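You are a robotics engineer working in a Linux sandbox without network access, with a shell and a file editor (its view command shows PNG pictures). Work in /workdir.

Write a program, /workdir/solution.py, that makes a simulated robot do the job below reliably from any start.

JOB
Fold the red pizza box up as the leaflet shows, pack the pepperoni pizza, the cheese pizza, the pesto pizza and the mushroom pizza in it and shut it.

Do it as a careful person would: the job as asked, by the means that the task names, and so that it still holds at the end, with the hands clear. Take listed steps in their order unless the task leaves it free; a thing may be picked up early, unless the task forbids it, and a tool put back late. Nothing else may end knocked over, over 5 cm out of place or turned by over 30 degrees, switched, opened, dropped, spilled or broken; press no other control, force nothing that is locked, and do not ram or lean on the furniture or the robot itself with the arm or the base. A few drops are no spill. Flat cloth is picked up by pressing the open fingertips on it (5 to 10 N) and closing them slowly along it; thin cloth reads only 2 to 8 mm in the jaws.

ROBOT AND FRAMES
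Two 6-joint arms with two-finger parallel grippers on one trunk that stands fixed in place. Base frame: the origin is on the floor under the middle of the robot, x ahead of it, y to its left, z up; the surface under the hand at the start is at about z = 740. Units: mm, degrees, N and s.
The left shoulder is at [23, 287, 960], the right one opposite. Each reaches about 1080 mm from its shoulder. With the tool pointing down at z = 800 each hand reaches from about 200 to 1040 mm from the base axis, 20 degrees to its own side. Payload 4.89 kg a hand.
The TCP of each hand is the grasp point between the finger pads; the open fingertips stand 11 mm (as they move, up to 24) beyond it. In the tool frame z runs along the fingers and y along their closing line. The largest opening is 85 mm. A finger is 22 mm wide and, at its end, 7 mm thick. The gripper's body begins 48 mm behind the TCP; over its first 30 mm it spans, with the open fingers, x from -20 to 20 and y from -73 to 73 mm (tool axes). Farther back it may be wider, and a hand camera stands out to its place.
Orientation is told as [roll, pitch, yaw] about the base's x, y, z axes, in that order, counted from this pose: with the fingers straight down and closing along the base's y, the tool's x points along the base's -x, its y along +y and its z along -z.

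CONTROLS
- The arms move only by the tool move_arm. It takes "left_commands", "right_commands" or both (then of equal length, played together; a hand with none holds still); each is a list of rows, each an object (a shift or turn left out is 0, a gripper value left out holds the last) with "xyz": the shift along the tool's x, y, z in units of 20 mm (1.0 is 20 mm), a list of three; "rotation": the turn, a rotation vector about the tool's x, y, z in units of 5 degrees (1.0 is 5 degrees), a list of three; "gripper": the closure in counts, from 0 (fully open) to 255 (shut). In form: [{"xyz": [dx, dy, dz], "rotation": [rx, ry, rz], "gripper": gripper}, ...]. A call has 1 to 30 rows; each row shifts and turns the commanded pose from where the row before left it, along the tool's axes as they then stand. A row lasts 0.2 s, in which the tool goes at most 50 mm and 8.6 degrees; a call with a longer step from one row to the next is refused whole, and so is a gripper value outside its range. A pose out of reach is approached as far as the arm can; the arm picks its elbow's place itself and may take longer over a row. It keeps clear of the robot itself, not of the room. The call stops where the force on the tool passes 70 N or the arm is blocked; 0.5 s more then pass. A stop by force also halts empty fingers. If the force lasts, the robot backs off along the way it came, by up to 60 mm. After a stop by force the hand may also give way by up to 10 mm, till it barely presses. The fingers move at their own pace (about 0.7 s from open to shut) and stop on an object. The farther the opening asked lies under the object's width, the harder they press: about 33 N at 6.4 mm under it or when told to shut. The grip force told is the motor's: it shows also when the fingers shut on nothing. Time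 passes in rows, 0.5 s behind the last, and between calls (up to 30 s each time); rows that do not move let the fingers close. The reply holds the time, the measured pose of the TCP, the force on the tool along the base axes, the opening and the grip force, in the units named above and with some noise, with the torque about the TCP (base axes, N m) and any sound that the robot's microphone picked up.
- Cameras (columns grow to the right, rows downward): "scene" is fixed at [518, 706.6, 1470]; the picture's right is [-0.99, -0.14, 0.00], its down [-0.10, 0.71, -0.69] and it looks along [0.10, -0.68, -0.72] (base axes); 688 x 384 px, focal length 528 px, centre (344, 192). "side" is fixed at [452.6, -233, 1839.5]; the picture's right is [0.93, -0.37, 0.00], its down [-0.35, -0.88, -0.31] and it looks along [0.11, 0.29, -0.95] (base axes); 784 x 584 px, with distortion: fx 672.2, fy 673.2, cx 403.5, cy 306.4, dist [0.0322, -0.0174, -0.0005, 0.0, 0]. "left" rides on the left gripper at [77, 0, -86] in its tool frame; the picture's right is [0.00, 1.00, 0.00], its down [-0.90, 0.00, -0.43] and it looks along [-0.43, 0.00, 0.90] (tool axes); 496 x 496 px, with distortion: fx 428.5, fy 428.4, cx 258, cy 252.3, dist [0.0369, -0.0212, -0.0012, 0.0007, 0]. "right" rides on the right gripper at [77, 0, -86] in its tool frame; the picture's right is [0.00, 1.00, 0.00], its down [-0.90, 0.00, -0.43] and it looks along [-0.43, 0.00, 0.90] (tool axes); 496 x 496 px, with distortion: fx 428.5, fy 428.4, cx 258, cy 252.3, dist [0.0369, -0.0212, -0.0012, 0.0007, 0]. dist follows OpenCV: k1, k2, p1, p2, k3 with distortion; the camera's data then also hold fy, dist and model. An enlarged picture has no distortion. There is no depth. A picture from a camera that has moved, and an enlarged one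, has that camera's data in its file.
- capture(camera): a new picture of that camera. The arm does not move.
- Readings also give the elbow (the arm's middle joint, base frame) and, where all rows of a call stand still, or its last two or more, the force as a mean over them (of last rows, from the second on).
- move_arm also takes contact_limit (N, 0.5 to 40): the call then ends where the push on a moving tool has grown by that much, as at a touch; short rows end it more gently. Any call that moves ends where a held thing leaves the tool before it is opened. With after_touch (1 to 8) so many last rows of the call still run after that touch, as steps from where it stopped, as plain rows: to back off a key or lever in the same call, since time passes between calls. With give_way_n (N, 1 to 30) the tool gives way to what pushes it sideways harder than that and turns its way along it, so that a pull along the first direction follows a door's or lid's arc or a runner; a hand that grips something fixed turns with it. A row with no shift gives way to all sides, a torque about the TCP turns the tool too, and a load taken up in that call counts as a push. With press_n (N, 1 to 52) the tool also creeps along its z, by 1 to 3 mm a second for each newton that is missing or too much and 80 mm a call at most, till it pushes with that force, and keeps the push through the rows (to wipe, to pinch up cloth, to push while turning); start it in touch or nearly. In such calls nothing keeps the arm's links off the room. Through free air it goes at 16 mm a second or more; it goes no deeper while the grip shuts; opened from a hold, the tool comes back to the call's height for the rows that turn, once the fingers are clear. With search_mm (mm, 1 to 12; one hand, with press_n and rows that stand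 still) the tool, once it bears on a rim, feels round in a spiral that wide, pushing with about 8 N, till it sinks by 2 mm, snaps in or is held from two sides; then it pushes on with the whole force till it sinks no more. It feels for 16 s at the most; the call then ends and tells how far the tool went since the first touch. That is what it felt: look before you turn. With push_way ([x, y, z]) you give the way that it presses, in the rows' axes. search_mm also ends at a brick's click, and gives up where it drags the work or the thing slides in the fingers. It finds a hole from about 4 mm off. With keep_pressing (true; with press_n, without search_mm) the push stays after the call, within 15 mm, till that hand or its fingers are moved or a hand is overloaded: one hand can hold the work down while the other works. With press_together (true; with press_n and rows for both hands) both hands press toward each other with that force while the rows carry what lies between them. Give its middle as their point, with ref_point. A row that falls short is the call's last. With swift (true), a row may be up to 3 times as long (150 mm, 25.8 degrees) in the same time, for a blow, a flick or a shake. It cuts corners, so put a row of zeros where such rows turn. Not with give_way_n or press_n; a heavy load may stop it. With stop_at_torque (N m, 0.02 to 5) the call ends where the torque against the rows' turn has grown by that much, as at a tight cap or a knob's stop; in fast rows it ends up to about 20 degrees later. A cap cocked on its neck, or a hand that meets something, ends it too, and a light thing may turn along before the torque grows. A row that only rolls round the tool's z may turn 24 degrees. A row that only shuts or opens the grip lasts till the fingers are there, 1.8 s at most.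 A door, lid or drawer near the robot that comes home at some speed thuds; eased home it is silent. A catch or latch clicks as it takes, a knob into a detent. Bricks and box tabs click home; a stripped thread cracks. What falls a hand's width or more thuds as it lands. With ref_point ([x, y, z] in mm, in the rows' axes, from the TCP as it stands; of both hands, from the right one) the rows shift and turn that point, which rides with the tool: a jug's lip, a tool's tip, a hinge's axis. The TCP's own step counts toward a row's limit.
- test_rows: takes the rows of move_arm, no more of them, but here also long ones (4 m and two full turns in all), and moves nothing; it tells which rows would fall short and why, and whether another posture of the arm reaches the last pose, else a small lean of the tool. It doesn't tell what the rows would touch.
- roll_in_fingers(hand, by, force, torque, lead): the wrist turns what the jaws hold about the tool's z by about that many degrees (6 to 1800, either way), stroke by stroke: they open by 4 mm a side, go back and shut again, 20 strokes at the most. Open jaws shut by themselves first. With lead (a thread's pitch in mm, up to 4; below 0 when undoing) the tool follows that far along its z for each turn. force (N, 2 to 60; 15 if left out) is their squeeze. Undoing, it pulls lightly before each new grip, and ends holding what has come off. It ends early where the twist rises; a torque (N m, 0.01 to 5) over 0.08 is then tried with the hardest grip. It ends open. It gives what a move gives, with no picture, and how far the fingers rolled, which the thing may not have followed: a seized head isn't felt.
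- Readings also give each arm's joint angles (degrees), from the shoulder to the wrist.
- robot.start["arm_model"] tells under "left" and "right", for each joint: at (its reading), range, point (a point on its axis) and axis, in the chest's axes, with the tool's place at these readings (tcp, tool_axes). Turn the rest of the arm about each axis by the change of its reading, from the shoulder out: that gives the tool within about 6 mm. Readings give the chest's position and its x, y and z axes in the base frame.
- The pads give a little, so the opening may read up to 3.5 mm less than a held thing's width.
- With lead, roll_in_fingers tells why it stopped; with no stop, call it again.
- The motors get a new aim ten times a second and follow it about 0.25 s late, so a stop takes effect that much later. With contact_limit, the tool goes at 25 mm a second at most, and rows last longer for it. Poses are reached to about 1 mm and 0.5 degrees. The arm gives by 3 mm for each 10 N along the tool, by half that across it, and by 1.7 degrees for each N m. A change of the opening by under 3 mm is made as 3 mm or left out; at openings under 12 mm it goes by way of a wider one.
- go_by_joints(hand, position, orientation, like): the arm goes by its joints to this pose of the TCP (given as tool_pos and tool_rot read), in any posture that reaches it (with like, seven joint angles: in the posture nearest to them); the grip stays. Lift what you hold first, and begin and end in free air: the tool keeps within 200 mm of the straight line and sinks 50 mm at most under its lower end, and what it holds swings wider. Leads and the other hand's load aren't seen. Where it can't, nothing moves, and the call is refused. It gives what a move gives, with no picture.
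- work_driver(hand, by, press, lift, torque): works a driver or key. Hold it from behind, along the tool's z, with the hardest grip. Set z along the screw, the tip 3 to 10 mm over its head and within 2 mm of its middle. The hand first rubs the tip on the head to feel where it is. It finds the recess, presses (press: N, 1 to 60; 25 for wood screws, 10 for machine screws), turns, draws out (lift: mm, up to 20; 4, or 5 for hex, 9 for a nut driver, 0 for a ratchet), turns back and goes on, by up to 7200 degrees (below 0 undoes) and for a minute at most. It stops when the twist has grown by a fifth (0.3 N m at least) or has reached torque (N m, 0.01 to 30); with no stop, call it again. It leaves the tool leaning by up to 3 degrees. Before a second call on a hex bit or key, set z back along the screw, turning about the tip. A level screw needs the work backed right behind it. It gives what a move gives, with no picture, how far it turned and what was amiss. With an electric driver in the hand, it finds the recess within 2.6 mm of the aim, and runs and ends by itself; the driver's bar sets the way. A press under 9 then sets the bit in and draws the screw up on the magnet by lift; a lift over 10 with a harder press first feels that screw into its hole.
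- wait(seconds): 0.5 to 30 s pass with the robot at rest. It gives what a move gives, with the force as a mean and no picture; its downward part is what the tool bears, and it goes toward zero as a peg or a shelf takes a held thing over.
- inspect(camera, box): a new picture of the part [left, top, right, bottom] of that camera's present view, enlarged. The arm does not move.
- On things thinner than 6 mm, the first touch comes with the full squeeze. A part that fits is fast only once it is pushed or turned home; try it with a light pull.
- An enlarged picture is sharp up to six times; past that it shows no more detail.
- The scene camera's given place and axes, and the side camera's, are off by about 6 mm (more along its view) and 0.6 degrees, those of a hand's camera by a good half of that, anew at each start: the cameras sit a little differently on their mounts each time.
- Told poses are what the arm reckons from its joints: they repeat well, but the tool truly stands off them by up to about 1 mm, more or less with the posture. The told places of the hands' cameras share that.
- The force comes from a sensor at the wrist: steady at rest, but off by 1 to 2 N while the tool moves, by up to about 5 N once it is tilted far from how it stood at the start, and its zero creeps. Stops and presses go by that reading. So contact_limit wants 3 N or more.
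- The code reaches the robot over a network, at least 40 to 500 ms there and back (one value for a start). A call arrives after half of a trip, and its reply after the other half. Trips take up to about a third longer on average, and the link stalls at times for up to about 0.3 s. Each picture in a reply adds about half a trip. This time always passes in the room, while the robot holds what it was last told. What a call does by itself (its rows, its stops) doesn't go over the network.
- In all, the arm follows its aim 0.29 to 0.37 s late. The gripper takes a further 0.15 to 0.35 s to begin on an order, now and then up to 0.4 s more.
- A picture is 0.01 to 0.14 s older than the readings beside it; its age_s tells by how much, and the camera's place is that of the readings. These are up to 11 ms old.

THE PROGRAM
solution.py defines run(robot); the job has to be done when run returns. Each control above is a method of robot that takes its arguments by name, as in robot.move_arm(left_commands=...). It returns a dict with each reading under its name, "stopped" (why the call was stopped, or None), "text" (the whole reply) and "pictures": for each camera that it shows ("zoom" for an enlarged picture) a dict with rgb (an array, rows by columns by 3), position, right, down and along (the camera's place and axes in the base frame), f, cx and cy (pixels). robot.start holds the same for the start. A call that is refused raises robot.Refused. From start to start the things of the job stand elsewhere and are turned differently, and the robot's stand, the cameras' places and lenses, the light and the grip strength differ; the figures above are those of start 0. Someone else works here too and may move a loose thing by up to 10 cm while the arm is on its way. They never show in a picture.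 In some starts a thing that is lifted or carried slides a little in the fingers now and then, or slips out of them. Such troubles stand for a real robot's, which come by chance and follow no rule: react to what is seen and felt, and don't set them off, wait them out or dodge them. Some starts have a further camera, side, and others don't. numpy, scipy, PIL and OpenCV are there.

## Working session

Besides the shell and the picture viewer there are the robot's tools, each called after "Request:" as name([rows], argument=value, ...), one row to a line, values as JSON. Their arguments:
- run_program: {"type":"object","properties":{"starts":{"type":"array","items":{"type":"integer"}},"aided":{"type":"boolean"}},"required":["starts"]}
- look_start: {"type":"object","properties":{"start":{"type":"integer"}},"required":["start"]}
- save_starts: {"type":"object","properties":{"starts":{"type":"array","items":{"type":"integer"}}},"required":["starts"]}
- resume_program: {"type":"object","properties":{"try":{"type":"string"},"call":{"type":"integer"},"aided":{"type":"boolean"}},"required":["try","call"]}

Start 0 reads:
t: 0.0
left_tool_pos: [637.1, 119.6, 1008.3]
left_tool_rot: [0.0, 0.0, 0.0]
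left_force: [0.0, 0.0, 0.0]
left_torque: [0.0, 0.0, 0.0]
left_grip_width: 85.1
left_grasp_force: 0.1
left_joint angles: [15.6, 22.0, 0.0, 83.4, 105.4, 90.0, 15.6]
left_elbow: [211.0, 370.0, 1353.8]
right_tool_pos: [645.9, -403.0, 1052.6]
right_tool_rot: [0.0, 0.0, 0.0]
right_force: [0.0, 0.0, 0.0]
right_torque: [0.0, 0.0, 0.0]
right_grip_width: 85.1
right_grasp_force: 0.0
right_joint angles: [-11.6, 11.9, 0.0, 90.1, 102.0, 90.0, -11.6]
right_elbow: [146.9, -431.0, 1376.0]
chest position: [0.1, 0.1, 960.1]
chest axes: [[1.0, 0.0, 0.0], [0.0, 1.0, 0.0], [0.0, 0.0, 1.0]]
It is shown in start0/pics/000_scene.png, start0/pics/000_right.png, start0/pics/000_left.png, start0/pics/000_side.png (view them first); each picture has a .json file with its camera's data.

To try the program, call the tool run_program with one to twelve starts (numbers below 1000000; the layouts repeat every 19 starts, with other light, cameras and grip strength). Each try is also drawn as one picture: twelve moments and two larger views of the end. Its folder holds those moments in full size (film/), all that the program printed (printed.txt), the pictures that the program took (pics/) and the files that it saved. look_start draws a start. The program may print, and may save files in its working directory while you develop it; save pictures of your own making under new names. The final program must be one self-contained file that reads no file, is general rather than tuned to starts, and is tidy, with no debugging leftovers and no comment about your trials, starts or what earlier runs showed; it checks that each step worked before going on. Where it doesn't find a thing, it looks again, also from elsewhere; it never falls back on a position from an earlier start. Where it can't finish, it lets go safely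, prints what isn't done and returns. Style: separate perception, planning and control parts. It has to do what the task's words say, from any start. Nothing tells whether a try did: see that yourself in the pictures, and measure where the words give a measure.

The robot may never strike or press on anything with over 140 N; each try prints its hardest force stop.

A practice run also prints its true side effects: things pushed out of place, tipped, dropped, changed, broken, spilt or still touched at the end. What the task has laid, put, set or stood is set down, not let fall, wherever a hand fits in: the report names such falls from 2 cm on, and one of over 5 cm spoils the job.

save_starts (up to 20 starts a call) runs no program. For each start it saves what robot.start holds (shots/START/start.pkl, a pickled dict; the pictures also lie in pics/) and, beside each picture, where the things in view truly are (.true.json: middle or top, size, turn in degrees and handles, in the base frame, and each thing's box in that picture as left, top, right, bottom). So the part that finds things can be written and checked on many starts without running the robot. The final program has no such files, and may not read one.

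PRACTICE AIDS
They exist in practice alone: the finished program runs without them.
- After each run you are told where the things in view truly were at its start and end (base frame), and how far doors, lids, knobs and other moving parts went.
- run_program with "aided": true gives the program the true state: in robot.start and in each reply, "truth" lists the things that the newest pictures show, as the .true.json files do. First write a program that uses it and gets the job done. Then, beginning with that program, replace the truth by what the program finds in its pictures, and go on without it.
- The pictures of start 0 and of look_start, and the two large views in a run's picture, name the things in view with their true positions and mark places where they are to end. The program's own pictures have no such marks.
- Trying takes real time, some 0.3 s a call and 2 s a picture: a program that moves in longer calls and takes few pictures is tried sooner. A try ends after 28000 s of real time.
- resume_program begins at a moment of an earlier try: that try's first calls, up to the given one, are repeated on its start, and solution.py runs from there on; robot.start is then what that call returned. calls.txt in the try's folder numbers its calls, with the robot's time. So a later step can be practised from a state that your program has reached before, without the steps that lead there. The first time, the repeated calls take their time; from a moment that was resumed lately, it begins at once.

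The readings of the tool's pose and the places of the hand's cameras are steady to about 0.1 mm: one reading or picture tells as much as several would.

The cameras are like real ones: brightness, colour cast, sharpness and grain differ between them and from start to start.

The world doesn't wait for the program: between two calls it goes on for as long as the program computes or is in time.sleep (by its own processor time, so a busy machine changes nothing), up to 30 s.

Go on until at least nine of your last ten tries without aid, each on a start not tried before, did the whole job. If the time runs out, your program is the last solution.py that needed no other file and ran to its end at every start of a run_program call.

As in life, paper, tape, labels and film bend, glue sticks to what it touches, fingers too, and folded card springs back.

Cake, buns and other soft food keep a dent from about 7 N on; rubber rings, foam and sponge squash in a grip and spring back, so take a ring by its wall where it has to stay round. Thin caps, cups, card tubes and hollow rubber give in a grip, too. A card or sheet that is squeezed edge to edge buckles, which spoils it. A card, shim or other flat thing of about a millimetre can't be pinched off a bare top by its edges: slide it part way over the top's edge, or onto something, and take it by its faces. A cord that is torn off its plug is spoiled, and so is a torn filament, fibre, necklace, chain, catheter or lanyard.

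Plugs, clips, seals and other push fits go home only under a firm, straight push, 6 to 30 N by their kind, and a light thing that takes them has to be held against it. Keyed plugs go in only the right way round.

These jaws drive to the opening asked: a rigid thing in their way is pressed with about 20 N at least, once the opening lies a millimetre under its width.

```bash
cd /workdir; ls -laR . | head -50; cat start0/pics/*.json; nproc; free -g
```

```text
.:
total 16
drwxr-xr-x  4 agent agent 4096 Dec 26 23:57 .
drwxr-xr-x 22 root  root  4096 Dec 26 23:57 ..
drwxr-xr-x  2 agent agent 4096 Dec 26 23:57 pics
drwxr-xr-x  3 agent agent 4096 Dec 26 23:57 start0

./pics:
total 8
drwxr-xr-x 2 agent agent 4096 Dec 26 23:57 .
drwxr-xr-x 4 agent agent 4096 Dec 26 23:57 ..

./start0:
total 12
drwxr-xr-x 3 agent agent 4096 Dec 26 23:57 .
drwxr-xr-x 4 agent agent 4096 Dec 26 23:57 ..
drwxr-xr-x 2 agent agent 4096 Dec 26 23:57 pics

./start0/pics:
total 1560
drwxr-xr-x 2 agent agent   4096 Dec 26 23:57 .
drwxr-xr-x 3 agent agent   4096 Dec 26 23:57 ..
-rw-r--r-- 1 agent agent    272 Jan  1  1970 000_left.json
-rw-r--r-- 1 agent agent 316185 Jan  1  1970 000_left.png
-rw-r--r-- 1 agent agent    275 Jan  1  1970 000_right.json
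-rw-r--r-- 1 agent agent 279676 Jan  1  1970 000_right.png
-rw-r--r-- 1 agent agent    196 Jan  1  1970 000_scene.json
-rw-r--r-- 1 agent agent 383451 Jan  1  1970 000_scene.png
-rw-r--r-- 1 agent agent    273 Jan  1  1970 000_side.json
-rw-r--r-- 1 agent agent 582630 Jan  1  1970 000_side.png
{"position": [559.6, 119.1, 1094.7], "right": [0.001, 1.0, 0.0001], "down": [0.9029, -0.0009, 0.4299], "along": [0.4299, -0.0004, -0.9029], "f": 428.5, "cx": 258.0, "cy": 252.3, "fy": 428.4, "dist": [0.0369, -0.0212, -0.0012, 0.0007, 0], "model": "radial", "age_s": 0.037}{"position": [569.0, -402.1, 1138.5], "right": [0.0007, 1.0, -0.0004], "down": [0.9027, -0.0004, 0.4303], "along": [0.4303, -0.0007, -0.9027], "f": 428.5, "cx": 258.0, "cy": 252.3, "fy": 428.4, "dist": [0.0369, -0.0212, -0.0012, 0.0007, 0], "model": "radial", "age_s": 0.041}{"position": [518.0, 706.6, 1470.0], "right": [-0.9895, -0.1443, 0.0], "down": [-0.1043, 0.7148, -0.6915], "along": [0.0998, -0.6842, -0.7224], "f": 527.5, "cx": 344.0, "cy": 192.0, "age_s": 0.11}{"position": [452.6, -233.0, 1839.5], "right": [0.9281, -0.3724, 0.0], "down": [-0.3543, -0.8829, -0.3083], "along": [0.1148, 0.2861, -0.9513], "f": 672.2, "cx": 403.5, "cy": 306.4, "fy": 673.2, "dist": [0.0322, -0.0174, -0.0005, 0.0, 0], "model": "radial", "age_s": 0.076}2
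               total        used        free      shared  buff/cache   available
Mem:               3           0           3           0           0           3
Swap:              0           0           0
```

View /workdir/start0/pics/000_scene.png

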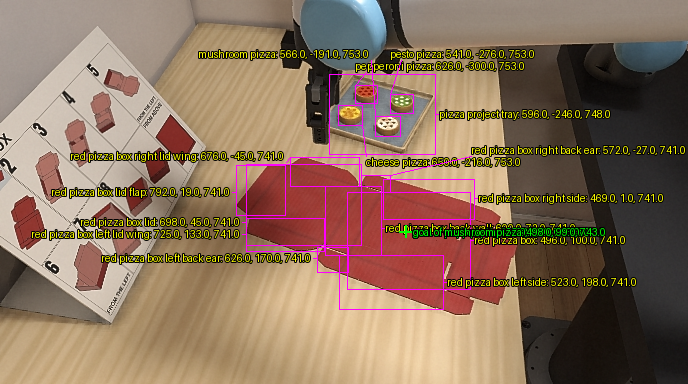

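View /workdir/start0/pics/000_side.png

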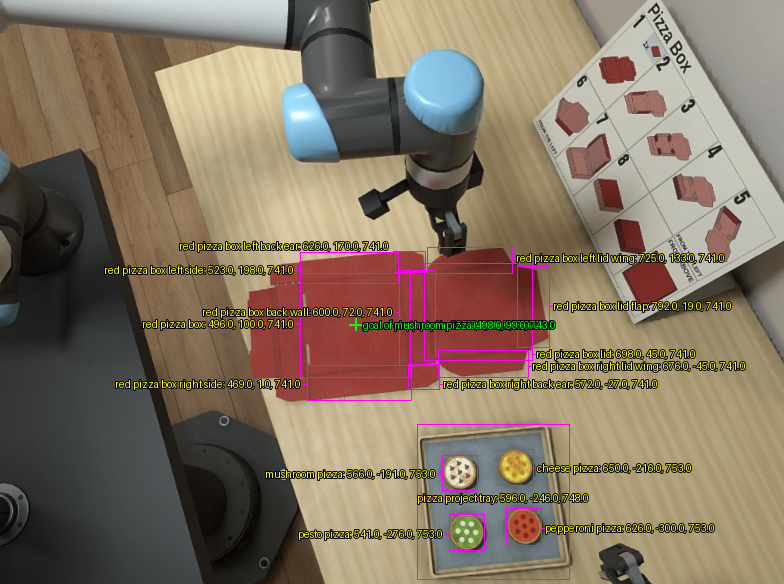

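View /workdir/start0/pics/000_left.png

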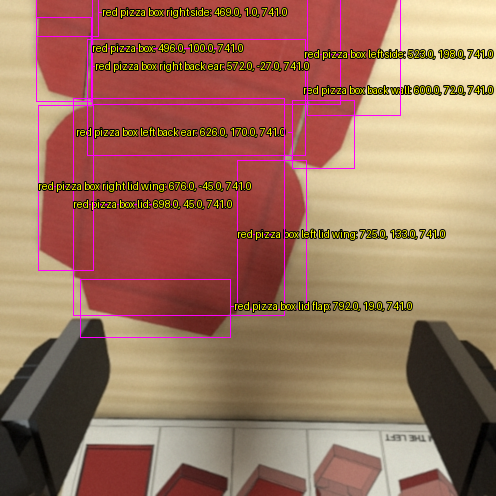

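View /workdir/start0/pics/000_right.png

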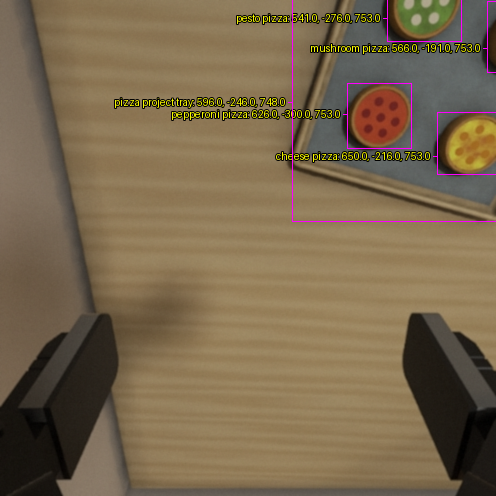

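Request:
save_starts(starts=[0,1,2,3,4,5,6,7,8,9,10,11,12,13,14,15,16,17,18])

```text
shots/0: start.pkl, pics/000_scene.true.json, pics/000_right.true.json, pics/000_left.true.json, pics/000_side.true.json
shots/1: start.pkl, pics/000_scene.true.json, pics/000_right.true.json, pics/000_left.true.json, pics/000_side.true.json
shots/2: start.pkl, pics/000_scene.true.json, pics/000_right.true.json, pics/000_left.true.json, pics/000_side.true.json
shots/3: start.pkl, pics/000_scene.true.json, pics/000_right.true.json, pics/000_left.true.json, pics/000_side.true.json
shots/4: start.pkl, pics/000_scene.true.json, pics/000_right.true.json, pics/000_left.true.json, pics/000_side.true.json
shots/5: start.pkl, pics/000_scene.true.json, pics/000_right.true.json, pics/000_left.true.json, pics/000_side.true.json
shots/6: start.pkl, pics/000_scene.true.json, pics/000_right.true.json, pics/000_left.true.json, pics/000_side.true.json
shots/7: start.pkl, pics/000_scene.true.json, pics/000_right.true.json, pics/000_left.true.json, pics/000_side.true.json
shots/8: start.pkl, pics/000_scene.true.json, pics/000_right.true.json, pics/000_left.true.json, pics/000_side.true.json
shots/9: start.pkl, pics/000_scene.true.json, pics/000_right.true.json, pics/000_left.true.json, pics/000_side.true.json
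shots/10: start.pkl, pics/000_scene.true.json, pics/000_right.true.json, pics/000_left.true.json, pics/000_side.true.json
shots/11: start.pkl, pics/000_scene.true.json, pics/000_right.true.json, pics/000_left.true.json, pics/000_side.true.json
shots/12: start.pkl, pics/000_scene.true.json, pics/000_right.true.json, pics/000_left.true.json, pics/000_side.true.json
shots/13: start.pkl, pics/000_scene.true.json, pics/000_right.true.json, pics/000_left.true.json, pics/000_side.true.json
shots/14: start.pkl, pics/000_scene.true.json, pics/000_right.true.json, pics/000_left.true.json, pics/000_side.true.json
shots/15: start.pkl, pics/000_scene.true.json, pics/000_right.true.json, pics/000_left.true.json, pics/000_side.true.json
shots/16: start.pkl, pics/000_scene.true.json, pics/000_right.true.json, pics/000_left.true.json, pics/000_side.true.json
shots/17: start.pkl, pics/000_scene.true.json, pics/000_right.true.json, pics/000_left.true.json, pics/000_side.true.json
shots/18: start.pkl, pics/000_scene.true.json, pics/000_right.true.json, pics/000_left.true.json, pics/000_side.true.json
```

```bash
cd /workdir; ls shots/0 shots/0/pics; cat shots/0/pics/000_side.true.json; echo; python3 -c "
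import pickle
d=pickle.load(open('shots/0/start.pkl','rb'))
for k,v in d.items():
    if k=='pictures':
        for c,p in v.items(): print(c,{a:(b if a!='rgb' else b.shape) for a,b in p.items()})
    else: print(k,':',v)
"; python3 -V; pip list 2>/dev/null
```

```text
shots/0:
pics
start.pkl

shots/0/pics:
000_left.json
000_left.png
000_left.true.json
000_right.json
000_right.png
000_right.true.json
000_scene.json
000_scene.png
000_scene.true.json
000_side.json
000_side.png
000_side.true.json
{"time_s": 0.0, "things": [{"name": "red pizza box", "centre": [496.0, 100.0, 741.0], "size": [163.0, 173.0, 3.0], "yaw": -105.0, "tilt": 0, "foot_top_z": [740.0, 743.0], "box": [300, 273, 410, 377]}, {"name": "pepperoni pizza", "centre": [626.0, -300.0, 753.0], "size": [52.0, 52.0, 16.0], "yaw": 74.0, "tilt": 0, "foot_top_z": [745.0, 761.0], "box": [506, 508, 541, 545]}, {"name": "red pizza box inside", "top": [498.0, 99.0, 743.0], "size": [136.0, 136.0], "yaw": -105.0}, {"name": "cheese pizza", "centre": [650.0, -216.0, 753.0], "size": [52.0, 52.0, 16.0], "yaw": 114.0, "tilt": 0, "foot_top_z": [745.0, 761.0], "box": [497, 449, 533, 485]}, {"name": "pesto pizza", "centre": [541.0, -276.0, 753.0], "size": [52.0, 52.0, 16.0], "yaw": 154.0, "tilt": 0, "foot_top_z": [745.0, 761.0], "box": [449, 514, 484, 550]}, {"name": "mushroom pizza", "centre": [566.0, -191.0, 753.0], "size": [52.0, 52.0, 16.0], "yaw": -166.0, "tilt": 0, "foot_top_z": [745.0, 761.0], "box": [442, 455, 477, 490]}, {"name": "red pizza box left back ear", "centre": [626.0, 170.0, 741.0], "handles": [[640.0, 157.0, 741.0]], "moves": "turns", "axis": [-0.26, -0.96, 0.0], "pivot": [603.0, 177.0, 741.0], "now": 0.0, "shut_open": [90.0, 0.0], "box": [395, 251, 425, 272]}, {"name": "red pizza box back wall", "centre": [600.0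, 72.0, 741.0], "moves": "turns", "axis": [-0.26, -0.96, 0.0], "pivot": [580.0, 77.0, 741.0], "now": -0.0, "shut_open": [90.0, 0.0], "box": [399, 270, 435, 365]}, {"name": "red pizza box left lid wing", "centre": [725.0, 133.0, 741.0], "handles": [[736.0, 140.0, 741.0]], "moves": "turns", "axis": [0.96, -0.26, 0.0], "pivot": [718.0, 119.0, 741.0], "now": 0.0, "shut_open": [90.0, 0.0], "box": [427, 247, 512, 273]}, {"name": "red pizza box lid", "centre": [698.0, 45.0, 741.0], "moves": "turns", "axis": [-0.26, -0.96, 0.0], "pivot": [619.0, 66.0, 741.0], "now": 0.0, "shut_open": [90.0, 0.0], "box": [424, 263, 532, 360]}, {"name": "red pizza box left side", "centre": [523.0, 198.0, 741.0], "moves": "turns", "axis": [0.96, -0.26, 0.0], "pivot": [518.0, 178.0, 741.0], "now": 0.0, "shut_open": [90.0, 0.0], "box": [300, 252, 398, 283]}, {"name": "red pizza box right back ear", "centre": [572.0, -27.0, 741.0], "handles": [[590.0, -27.0, 741.0]], "moves": "turns", "axis": [-0.26, -0.96, 0.0], "pivot": [549.0, -21.0, 741.0], "now": 0.0, "shut_open": [90.0, 0.0], "box": [408, 364, 439, 389]}, {"name": "red pizza box right lid wing", "centre": [676.0, -45.0, 741.0], "handles": [[682.0, -57.0, 741.0]], "moves": "turns", "axis": [-0.96, 0.26, 0.0], "pivot": [678.0, -30.0, 741.0], "now": 0.0, "shut_open": [90.0, 0.0], "box": [438, 350, 528, 377]}, {"name": "red pizza box lid flap", "centre": [792.0, 19.0, 741.0], "handles": [[801.0, 17.0, 741.0]], "moves": "turns", "axis": [-0.26, -0.96, 0.0], "pivot": [776.0, 23.0, 741.0], "now": 0.0, "shut_open": [90.0, 0.0], "box": [517, 266, 549, 347]}, {"name": "red pizza box right side", "centre": [469.0, 1.0, 741.0], "moves": "turns", "axis": [-0.96, 0.26, 0.0], "pivot": [475.0, 21.0, 741.0], "now": 0.0, "shut_open": [90.0, 0.0], "box": [307, 365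, 411, 400]}, {"name": "pizza project tray", "centre": [596.0, -246.0, 748.0], "size": [210.0, 210.0, 16.0], "yaw": 74.0, "tilt": 0, "foot_top_z": [740.0, 756.0], "box": [417, 424, 569, 579]}]}
stopped : None
text : t: 0.0
left_tool_pos: [637.1, 119.6, 1008.3]
left_tool_rot: [0.0, 0.0, 0.0]
left_force: [0.0, 0.0, 0.0]
left_torque: [0.0, 0.0, 0.0]
left_grip_width: 85.1
left_grasp_force: 0.1
left_joint angles: [15.6, 22.0, 0.0, 83.4, 105.4, 90.0, 15.6]
left_elbow: [211.0, 370.0, 1353.8]
right_tool_pos: [645.9, -403.0, 1052.6]
right_tool_rot: [0.0, 0.0, 0.0]
right_force: [0.0, 0.0, 0.0]
right_torque: [0.0, 0.0, 0.0]
right_grip_width: 85.1
right_grasp_force: 0.0
right_joint angles: [-11.6, 11.9, 0.0, 90.1, 102.0, 90.0, -11.6]
right_elbow: [146.9, -431.0, 1376.0]
chest position: [0.1, 0.1, 960.1]
chest axes: [[1.0, 0.0, 0.0], [0.0, 1.0, 0.0], [0.0, 0.0, 1.0]]
t : 0.0
left_tool_pos : [637.1, 119.6, 1008.3]
left_tool_rot : [0.0, 0.0, 0.0]
left_force : [0.0, 0.0, 0.0]
left_torque : [0.0, 0.0, 0.0]
left_grip_width : 85.1
left_grasp_force : 0.1
left_joint angles : [15.6, 22.0, 0.0, 83.4, 105.4, 90.0, 15.6]
left_elbow : [211.0, 370.0, 1353.8]
right_tool_pos : [645.9, -403.0, 1052.6]
right_tool_rot : [0.0, 0.0, 0.0]
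right_force : [0.0, 0.0, 0.0]
right_torque : [0.0, 0.0, 0.0]
right_grip_width : 85.1
right_grasp_force : 0.0
right_joint angles : [-11.6, 11.9, 0.0, 90.1, 102.0, 90.0, -11.6]
right_elbow : [146.9, -431.0, 1376.0]
chest position : [0.1, 0.1, 960.1]
chest axes : [[1.0, 0.0, 0.0], [0.0, 1.0, 0.0], [0.0, 0.0, 1.0]]
scene {'position': array([ 518. ,  706.6, 1470. ]), 'right': array([-0.9895, -0.1443,  0.    ]), 'down': array([-0.1043,  0.7148, -0.6915]), 'along': array([ 0.0998, -0.6842, -0.7224]), 'f': 527.5, 'cx': 344.0, 'cy': 192.0, 'age_s': 0.11, 'rgb': (384, 688, 3)}
right {'position': array([ 569. , -402.1, 1138.5]), 'right': array([ 7.e-04,  1.e+00, -4.e-04]), 'down': array([ 9.027e-01, -4.000e-04,  4.303e-01]), 'along': array([ 4.303e-01, -7.000e-04, -9.027e-01]), 'f': 428.5, 'cx': 258.0, 'cy': 252.3, 'fy': 428.4, 'dist': array([ 0.0369, -0.0212, -0.0012,  0.0007,  0.    ]), 'model': 'radial', 'age_s': 0.041, 'rgb': (496, 496, 3)}
left {'position': array([ 559.6,  119.1, 1094.7]), 'right': array([1.e-03, 1.e+00, 1.e-04]), 'down': array([ 9.029e-01, -9.000e-04,  4.299e-01]), 'along': array([ 4.299e-01, -4.000e-04, -9.029e-01]), 'f': 428.5, 'cx': 258.0, 'cy': 252.3, 'fy': 428.4, 'dist': array([ 0.0369, -0.0212, -0.0012,  0.0007,  0.    ]), 'model': 'radial', 'age_s': 0.037, 'rgb': (496, 496, 3)}
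side {'position': array([ 452.6, -233. , 1839.5]), 'right': array([ 0.9281, -0.3724,  0.    ]), 'down': array([-0.3543, -0.8829, -0.3083]), 'along': array([ 0.1148,  0.2861, -0.9513]), 'f': 672.2, 'cx': 403.5, 'cy': 306.4, 'fy': 673.2, 'dist': array([ 0.0322, -0.0174, -0.0005,  0.    ,  0.    ]), 'model': 'radial', 'age_s': 0.076, 'rgb': (584, 784, 3)}
arm_model : {'left': {'at': [15.64, 21.97, 0.0, 83.41, 105.38, 90.0, 15.63], 'range': [[-170.0, 170.0], [-95.0, 112.0], [0.0, 0.0], [2.0, 164.0], [-66.0, 273.0], [-170.0, 170.0], [-175.0, 175.0]], 'point': [[60.0, 420.0, 0.0], [22.8, 287.1, 0.0], [22.8, 287.1, 0.0], [211.2, 370.4, 394.1], [575.2, 268.5, 290.2], [541.0, 146.2, 290.2], [637.3, 119.3, 190.2]], 'axis': [[0.0, 0.0, -1.0], [0.2695, 0.963, 0.0], [0.0, 0.0, 0.0], [0.2695, 0.963, 0.0], [-0.2695, -0.963, 0.0], [0.963, -0.2695, 0.0001], [-0.0001, 0.0, 1.0]], 'slides': [False, False, False, False, False, False, False], 'tcp': [637.3, 119.3, 48.2], 'tool_axes': [[-1.0, 0.0001, -0.0001], [0.0001, 1.0, 0.0], [0.0001, 0.0, -1.0]]}, 'right': {'at': [-11.56, 11.85, 0.0, 90.13, 101.99, 90.01, -11.56], 'range': [[-170.0, 170.0], [-95.0, 112.0], [0.0, 0.0], [2.0, 164.0], [-66.0, 273.0], [-170.0, 170.0], [-175.0, 175.0]], 'point': [[60.0, -420.0, 0.0], [87.7, -284.8, 0.0], [87.7, -284.8, 0.0], [146.9, -430.6, 415.9], [522.6, -507.5, 334.5], [548.0, -383.1, 334.5], [646.0, -403.1, 234.6]], 'axis': [[0.0, 0.0, 1.0], [0.2004, 0.9797, 0.0], [0.0, 0.0, 0.0], [0.2004, 0.9797, 0.0], [-0.2004, -0.9797, 0.0], [-0.9797, 0.2004, -0.0002], [0.0002, -0.0001, -1.0]], 'slides': [False, False, False, False, False, False, False], 'tcp': [646.1, -403.1, 92.5], 'tool_axes': [[-1.0, 0.0, -0.0002], [0.0, 1.0, -0.0001], [0.0002, -0.0001, -1.0]]}}
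Python 3.13.15
```

```bash
cd /workdir; python3 -c "
import numpy, scipy, cv2, PIL; print(numpy.__version__, scipy.__version__, cv2.__version__, PIL.__version__)
import pkgutil; print([m.name for m in pkgutil.iter_modules() if 'site-packages' in str(m.module_finder)])
"
cat > tools_summary.py <<'E'
import json,pickle,numpy as np
for s in range(19):
    d=pickle.load(open(f'shots/{s}/start.pkl','rb'))
    T={}
    for c in ['scene','side','left','right']:
        try:
            for t in json.load(open(f'shots/{s}/pics/000_{c}.true.json'))['things']: T[t['name']]=t
        except Exception as e: pass
    b=T['red pizza box']; tr=T.get('pizza project tray')
    print(s,'box',b['centre'],b['size'],b['yaw'],'in',T['red pizza box inside']['size'],'tray',tr['centre'],tr['yaw'],tr['size'],'pz',T['cheese pizza']['size'],'L',d['left_tool_pos'],'R',d['right_tool_pos'],list(d['pictures']),d['chest position'], [n for n in T if 'pizza' not in n])
E
python3 tools_summary.py
python3 -c "
from PIL import Image
ims=[Image.open(f'/workdir/shots/{s}/pics/000_scene.png') for s in range(19)]
W=Image.new('RGB',(688*3,384*4))
for i in range(12): W.paste(ims[i],((i%3)*688,(i//3)*384))
W.save('/workdir/pics/m1.png')
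W=Image.new('RGB',(688*3,384*3))
for i in range(7): W.paste(ims[12+i],((i%3)*688,(i//3)*384))
W.save('/workdir/pics/m2.png')
"
```

```text
2.3.5 1.16.1 4.12.0 12.3.0
['OpenGL', 'PIL', 'absl', 'etils', 'fsspec', 'glfw', 'importlib_resources', 'mujoco', 'numpy', 'scipy', 'typing_extensions', 'zipp']
0 box [496.0, 100.0, 741.0] [163.0, 173.0, 3.0] -105.0 in [136.0, 136.0] tray [596.0, -246.0, 748.0] 74.0 [210.0, 210.0, 16.0] pz [52.0, 52.0, 16.0] L [637.1, 119.6, 1008.3] R [645.9, -403.0, 1052.6] ['scene', 'right', 'left', 'side'] [0.1, 0.1, 960.1] []Traceback (most recent call last):
  File "/workdir/tools_summary.py", line 10, in <module>
    print(s,'box',b['centre'],b['size'],b['yaw'],'in',T['red pizza box inside']['size'],'tray',tr['centre'],tr['yaw'],tr['size'],'pz',T['cheese pizza']['size'],'L',d['left_tool_pos'],'R',d['right_tool_pos'],list(d['pictures']),d['chest position'], [n for n in T if 'pizza' not in n])
                                                                                               ~~^^^^^^^^^^
TypeError: 'NoneType' object is not subscriptable
```

View /workdir/pics/m1.png

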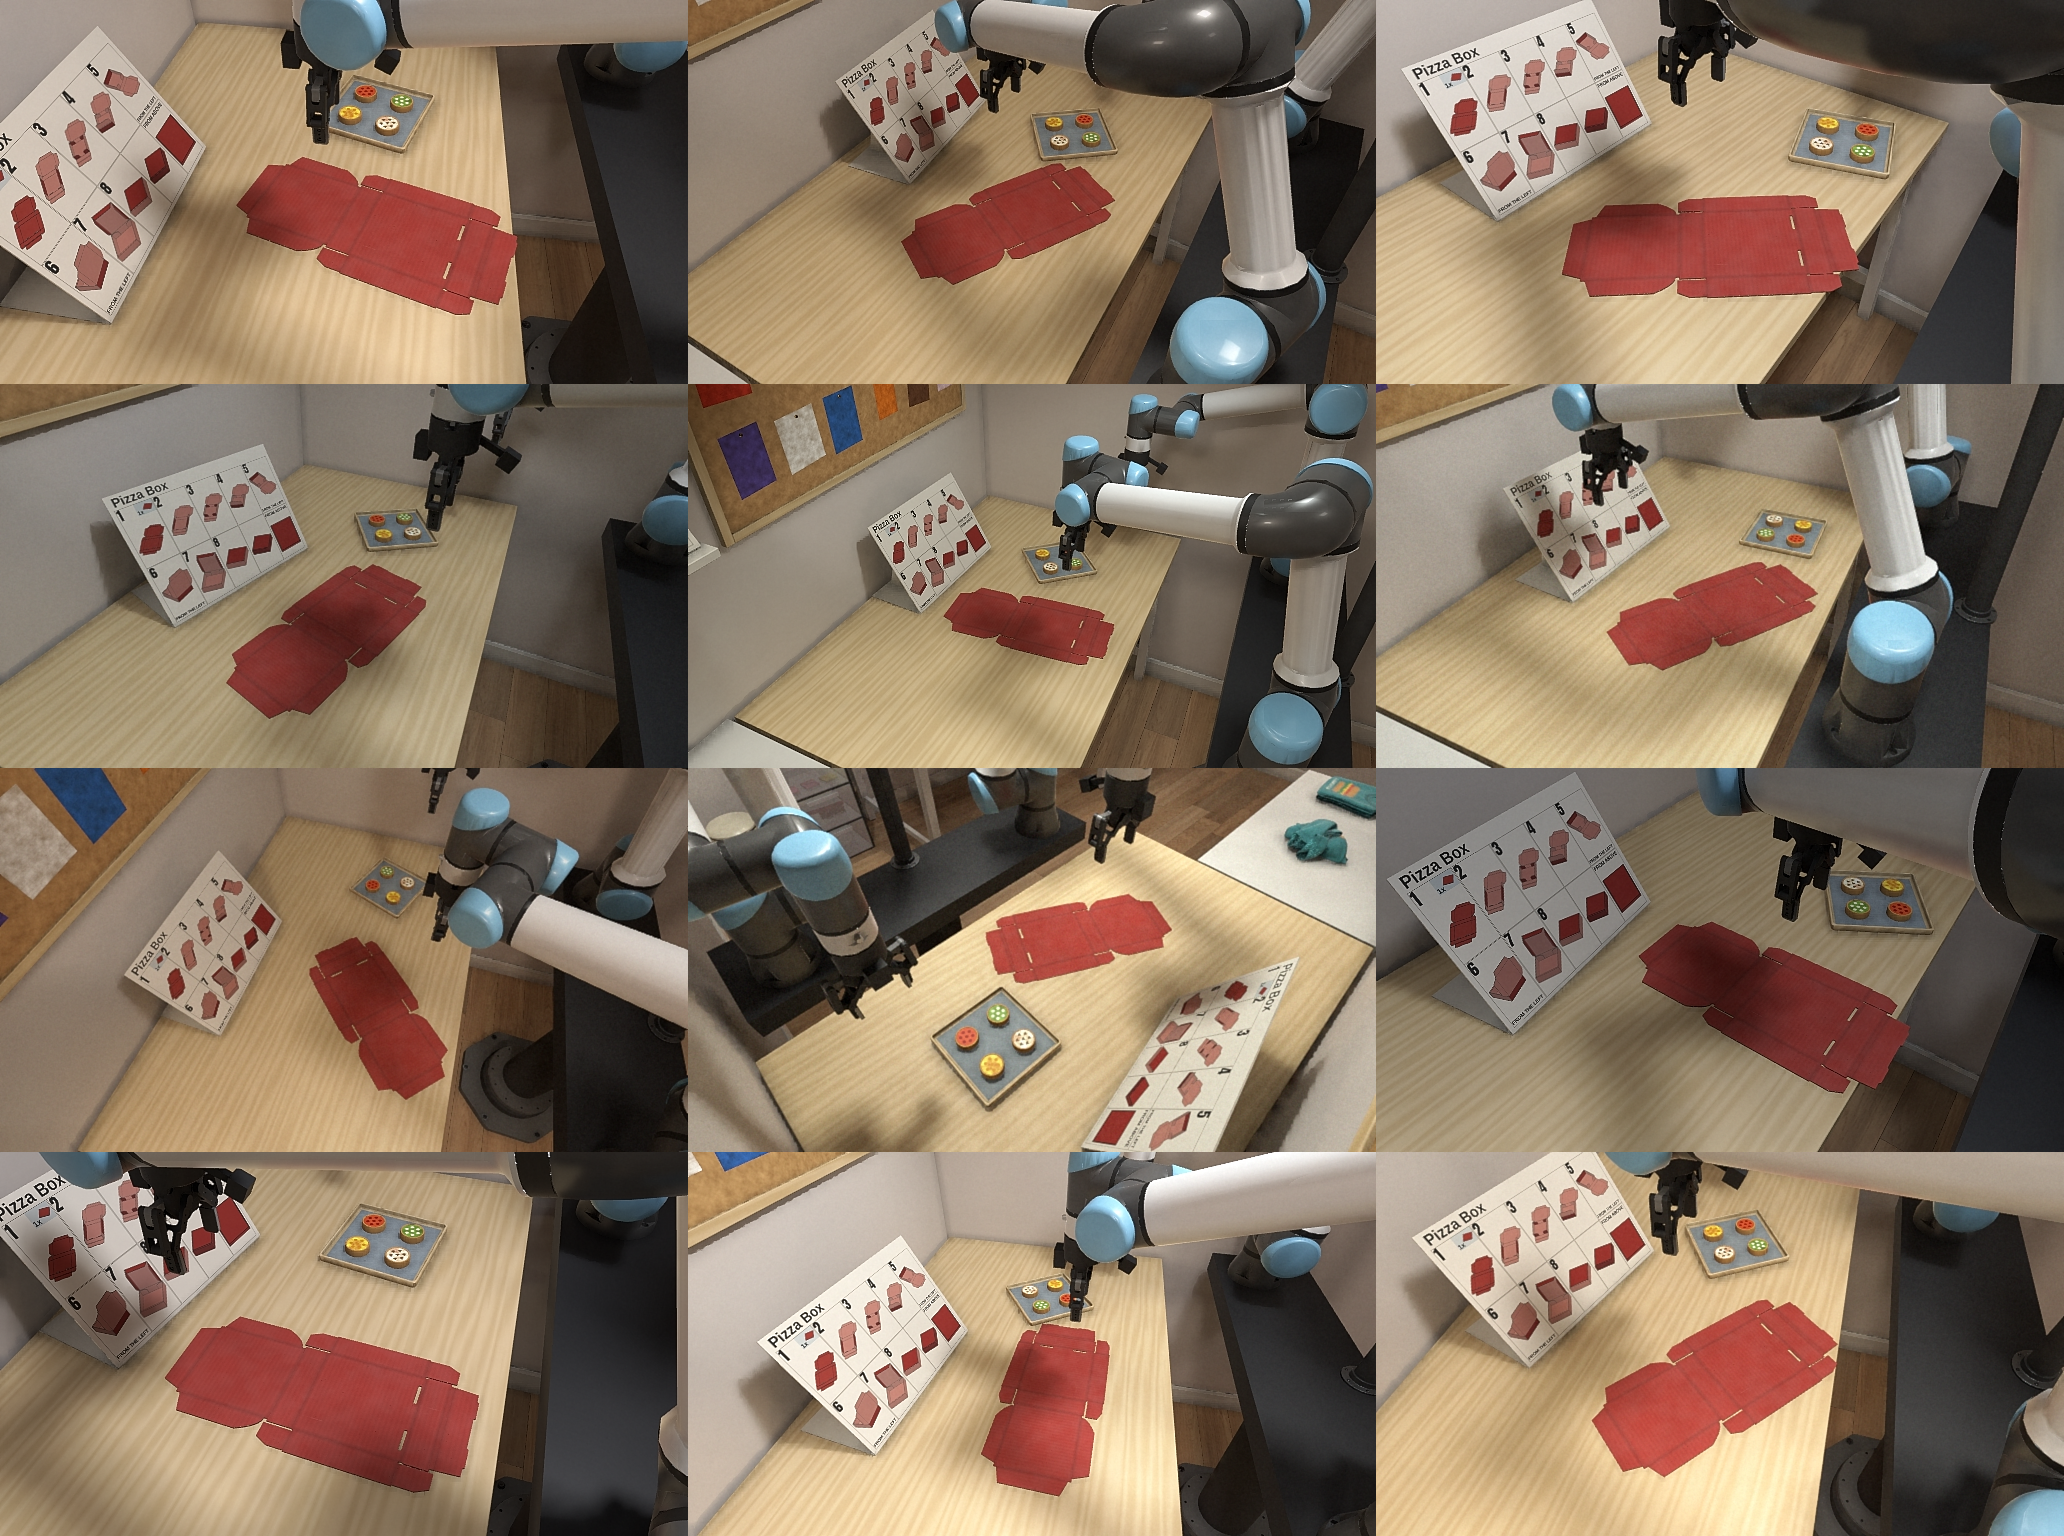

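View /workdir/pics/m2.png

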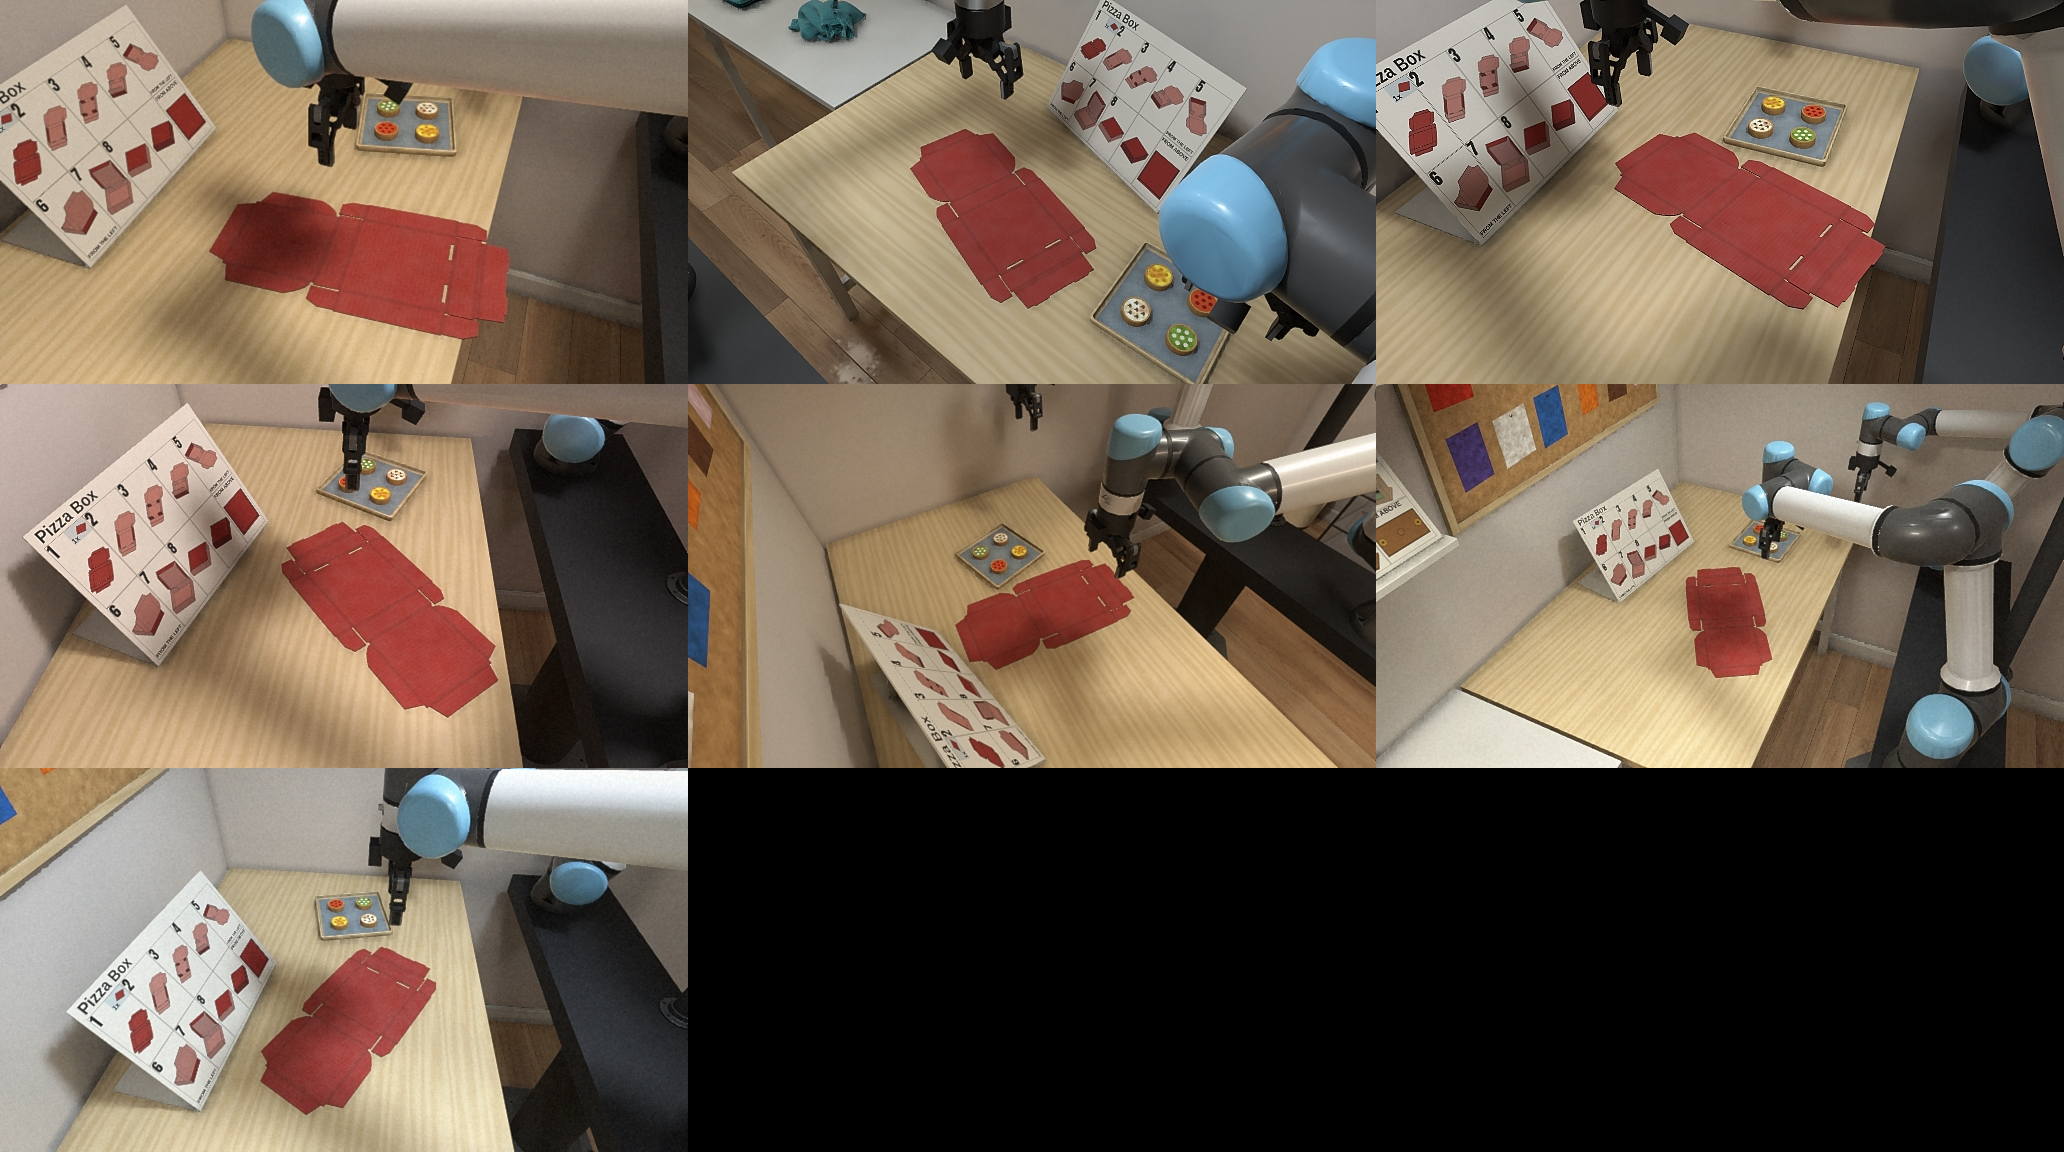

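```bash
cd /workdir; cat > tools_summary.py <<'E'
import json,pickle,numpy as np
for s in range(19):
    d=pickle.load(open(f'shots/{s}/start.pkl','rb'))
    T={}
    for c in ['scene','side','left','right']:
        try:
            for t in json.load(open(f'shots/{s}/pics/000_{c}.true.json'))['things']: T[t['name']]=t
        except Exception as e: pass
    b=T['red pizza box']; tr=[T[n] for n in T if 'tray' in n]
    tr=tr[0] if tr else None
    print(s,'box',b['centre'],b['size'],b['yaw'],'tray',tr and (tr['centre'],tr['yaw'],tr['size']),'pz',T['cheese pizza']['size'],'L',d['left_tool_pos'],'R',d['right_tool_pos'],len(d['pictures']),d['chest position'], [n for n in T if 'pizza' not in n])
    if s<2: print(list(T))
E
python3 tools_summary.py
cat > solution.py <<'E'
import numpy as np
from PIL import Image
def run(robot):
    def sv(r,n):
        Image.fromarray(r['pictures']['zoom']['rgb']).save(n+'.png'); print(n, r['pictures']['zoom']['rgb'].shape, r['text'])
    sv(robot.inspect(camera='side',box=[530,0,784,330]),'a')
    sv(robot.inspect(camera='side',box=[590,20,720,150]),'b')
    sv(robot.inspect(camera='side',box=[640,130,770,270]),'c')
    sv(robot.inspect(camera='side',box=[530,80,660,220]),'d')
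    sv(robot.inspect(camera='side',box=[580,180,710,320]),'e')
    sv(robot.inspect(camera='side',box=[240,230,420,410]),'f')
    sv(robot.inspect(camera='side',box=[390,230,570,410]),'g')
E
```

```text
0 box [496.0, 100.0, 741.0] [163.0, 173.0, 3.0] -105.0 tray ([596.0, -246.0, 748.0], 74.0, [210.0, 210.0, 16.0]) pz [52.0, 52.0, 16.0] L [637.1, 119.6, 1008.3] R [645.9, -403.0, 1052.6] 4 [0.1, 0.1, 960.1] []
['red pizza box', 'pepperoni pizza', 'red pizza box inside', 'cheese pizza', 'pesto pizza', 'mushroom pizza', 'red pizza box left back ear', 'red pizza box back wall', 'red pizza box left lid wing', 'red pizza box lid', 'red pizza box left side', 'red pizza box right back ear', 'red pizza box right lid wing', 'red pizza box lid flap', 'red pizza box right side', 'pizza project tray']
1 box [525.0, 74.0, 741.0] [163.0, 173.0, 3.0] -31.0 tray None pz [52.0, 52.0, 16.0] L [617.1, 56.1, 1013.4] R [437.2, -350.6, 1058.3] 4 [-0.1, 0.1, 960.0] []
['red pizza box', 'pepperoni pizza', 'red pizza box inside', 'cheese pizza', 'pesto pizza', 'mushroom pizza', 'red pizza box right side', 'red pizza box right back ear', 'red pizza box back wall', 'red pizza box right front ear', 'red pizza box front wall', 'red pizza box right lid wing', 'red pizza box wall top', 'red pizza box left side', 'red pizza box lid', 'red pizza box left back ear']
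2 box [475.0, -31.0, 741.0] [163.0, 173.0, 3.0] -51.0 tray ([479.0, -409.0, 748.0], 18.0, [210.0, 210.0, 16.0]) pz [52.0, 52.0, 16.0] L [560.9, 0.2, 1037.0] R [395.1, -446.0, 1042.8] 4 [0.0, 0.1, 959.9] []
3 box [708.0, 80.0, 741.0] [163.0, 173.0, 3.0] -15.0 tray ([742.0, -300.0, 748.0], 124.0, [210.0, 210.0, 16.0]) pz [52.0, 52.0, 16.0] L [544.5, 135.6, 1066.5] R [519.5, -424.4, 1016.6] 4 [0.1, -0.0, 960.0] []
4 box [659.0, 80.0, 741.0] [163.0, 173.0, 3.0] -84.0 tray ([771.0, -246.0, 748.0], 42.0, [210.0, 210.0, 16.0]) pz [52.0, 52.0, 16.0] L [579.4, 147.7, 1057.7] R [560.6, -309.5, 1024.1] 4 [-0.0, 0.1, 960.0] []
5 box [417.0, 113.0, 741.0] [163.0, 173.0, 3.0] -33.0 tray ([429.0, -229.0, 748.0], -86.0, [210.0, 210.0, 16.0]) pz [52.0, 52.0, 16.0] L [692.0, 209.8, 1013.9] R [666.9, -377.5, 1041.6] 4 [-0.0, 0.1, 960.0] []
6 box [708.0, 99.0, 741.0] [163.0, 173.0, 3.0] 46.0 tray ([727.0, -321.0, 748.0], 158.0, [210.0, 210.0, 16.0]) pz [52.0, 52.0, 16.0] L [558.8, 45.5, 1057.1] R [645.0, -399.4, 1048.9] 4 [0.1, 0.0, 960.0] []
7 box [419.0, 130.0, 741.0] [163.0, 173.0, 3.0] -28.0 tray ([543.0, -185.0, 748.0], -2.0, [210.0, 210.0, 16.0]) pz [52.0, 52.0, 16.0] L [535.4, 165.9, 1072.5] R [450.2, -333.8, 976.3] 4 [-0.1, 0.0, 960.0] []
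8 box [462.0, -62.0, 741.0] [163.0, 173.0, 3.0] -90.0 tray None pz [52.0, 52.0, 16.0] L [472.8, -39.4, 996.9] R [380.6, -577.8, 1012.6] 4 [0.1, -0.1, 959.7] []
9 box [433.0, 140.0, 741.0] [163.0, 173.0, 3.0] -92.0 tray ([501.0, -268.0, 748.0], 83.0, [210.0, 210.0, 16.0]) pz [52.0, 52.0, 16.0] L [661.9, 147.2, 1006.8] R [506.7, -387.8, 1059.6] 4 [0.1, 0.1, 959.8] []
10 box [591.0, 55.0, 741.0] [163.0, 173.0, 3.0] -1.0 tray None pz [52.0, 52.0, 16.0] L [553.6, 88.2, 975.2] R [470.5, -304.8, 1000.5] 4 [0.0, 0.1, 960.0] []
11 box [436.0, 72.0, 741.0] [163.0, 173.0, 3.0] -39.0 tray ([555.0, -277.0, 748.0], 34.0, [210.0, 210.0, 16.0]) pz [52.0, 52.0, 16.0] L [550.3, 107.5, 1069.0] R [561.9, -360.0, 1019.9] 4 [-0.0, -0.1, 960.1] []
12 box [542.0, 33.0, 741.0] [163.0, 173.0, 3.0] -84.0 tray None pz [52.0, 52.0, 16.0] L [644.5, 50.4, 985.6] R [419.0, -372.8, 1080.1] 4 [-0.1, 0.1, 959.9] []
13 box [598.0, 55.0, 741.0] [163.0, 173.0, 3.0] -18.0 tray None pz [52.0, 52.0, 16.0] L [641.0, 140.7, 1041.0] R [476.6, -366.6, 1077.9] 4 [0.0, -0.1, 960.1] []
14 box [427.0, -2.0, 741.0] [163.0, 173.0, 3.0] -107.0 tray ([489.0, -283.0, 748.0], 1.0, [210.0, 210.0, 16.0]) pz [52.0, 52.0, 16.0] L [657.5, 21.6, 973.8] R [472.9, -493.1, 1023.0] 4 [0.1, 0.1, 959.9] []
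15 box [541.0, -13.0, 741.0] [163.0, 173.0, 3.0] 40.0 tray None pz [52.0, 52.0, 16.0] L [560.7, 10.9, 1042.1] R [375.9, -415.4, 1047.7] 4 [0.2, -0.1, 959.9] []
16 box [653.0, -82.0, 741.0] [163.0, 173.0, 3.0] -94.0 tray None pz [52.0, 52.0, 16.0] L [646.3, 16.4, 992.4] R [557.8, -500.0, 1074.1] 4 [0.1, -0.1, 960.0] []
17 box [720.0, -18.0, 741.0] [163.0, 173.0, 3.0] 30.0 tray None pz [52.0, 52.0, 16.0] L [559.6, 29.0, 1034.9] R [408.8, -431.6, 1004.4] 4 [0.0, 0.0, 960.1] []
18 box [593.0, -28.0, 741.0] [163.0, 173.0, 3.0] -29.0 tray None pz [52.0, 52.0, 16.0] L [560.0, 20.9, 1056.7] R [396.2, -396.5, 1037.2] 4 [-0.0, 0.0, 959.8] []
```

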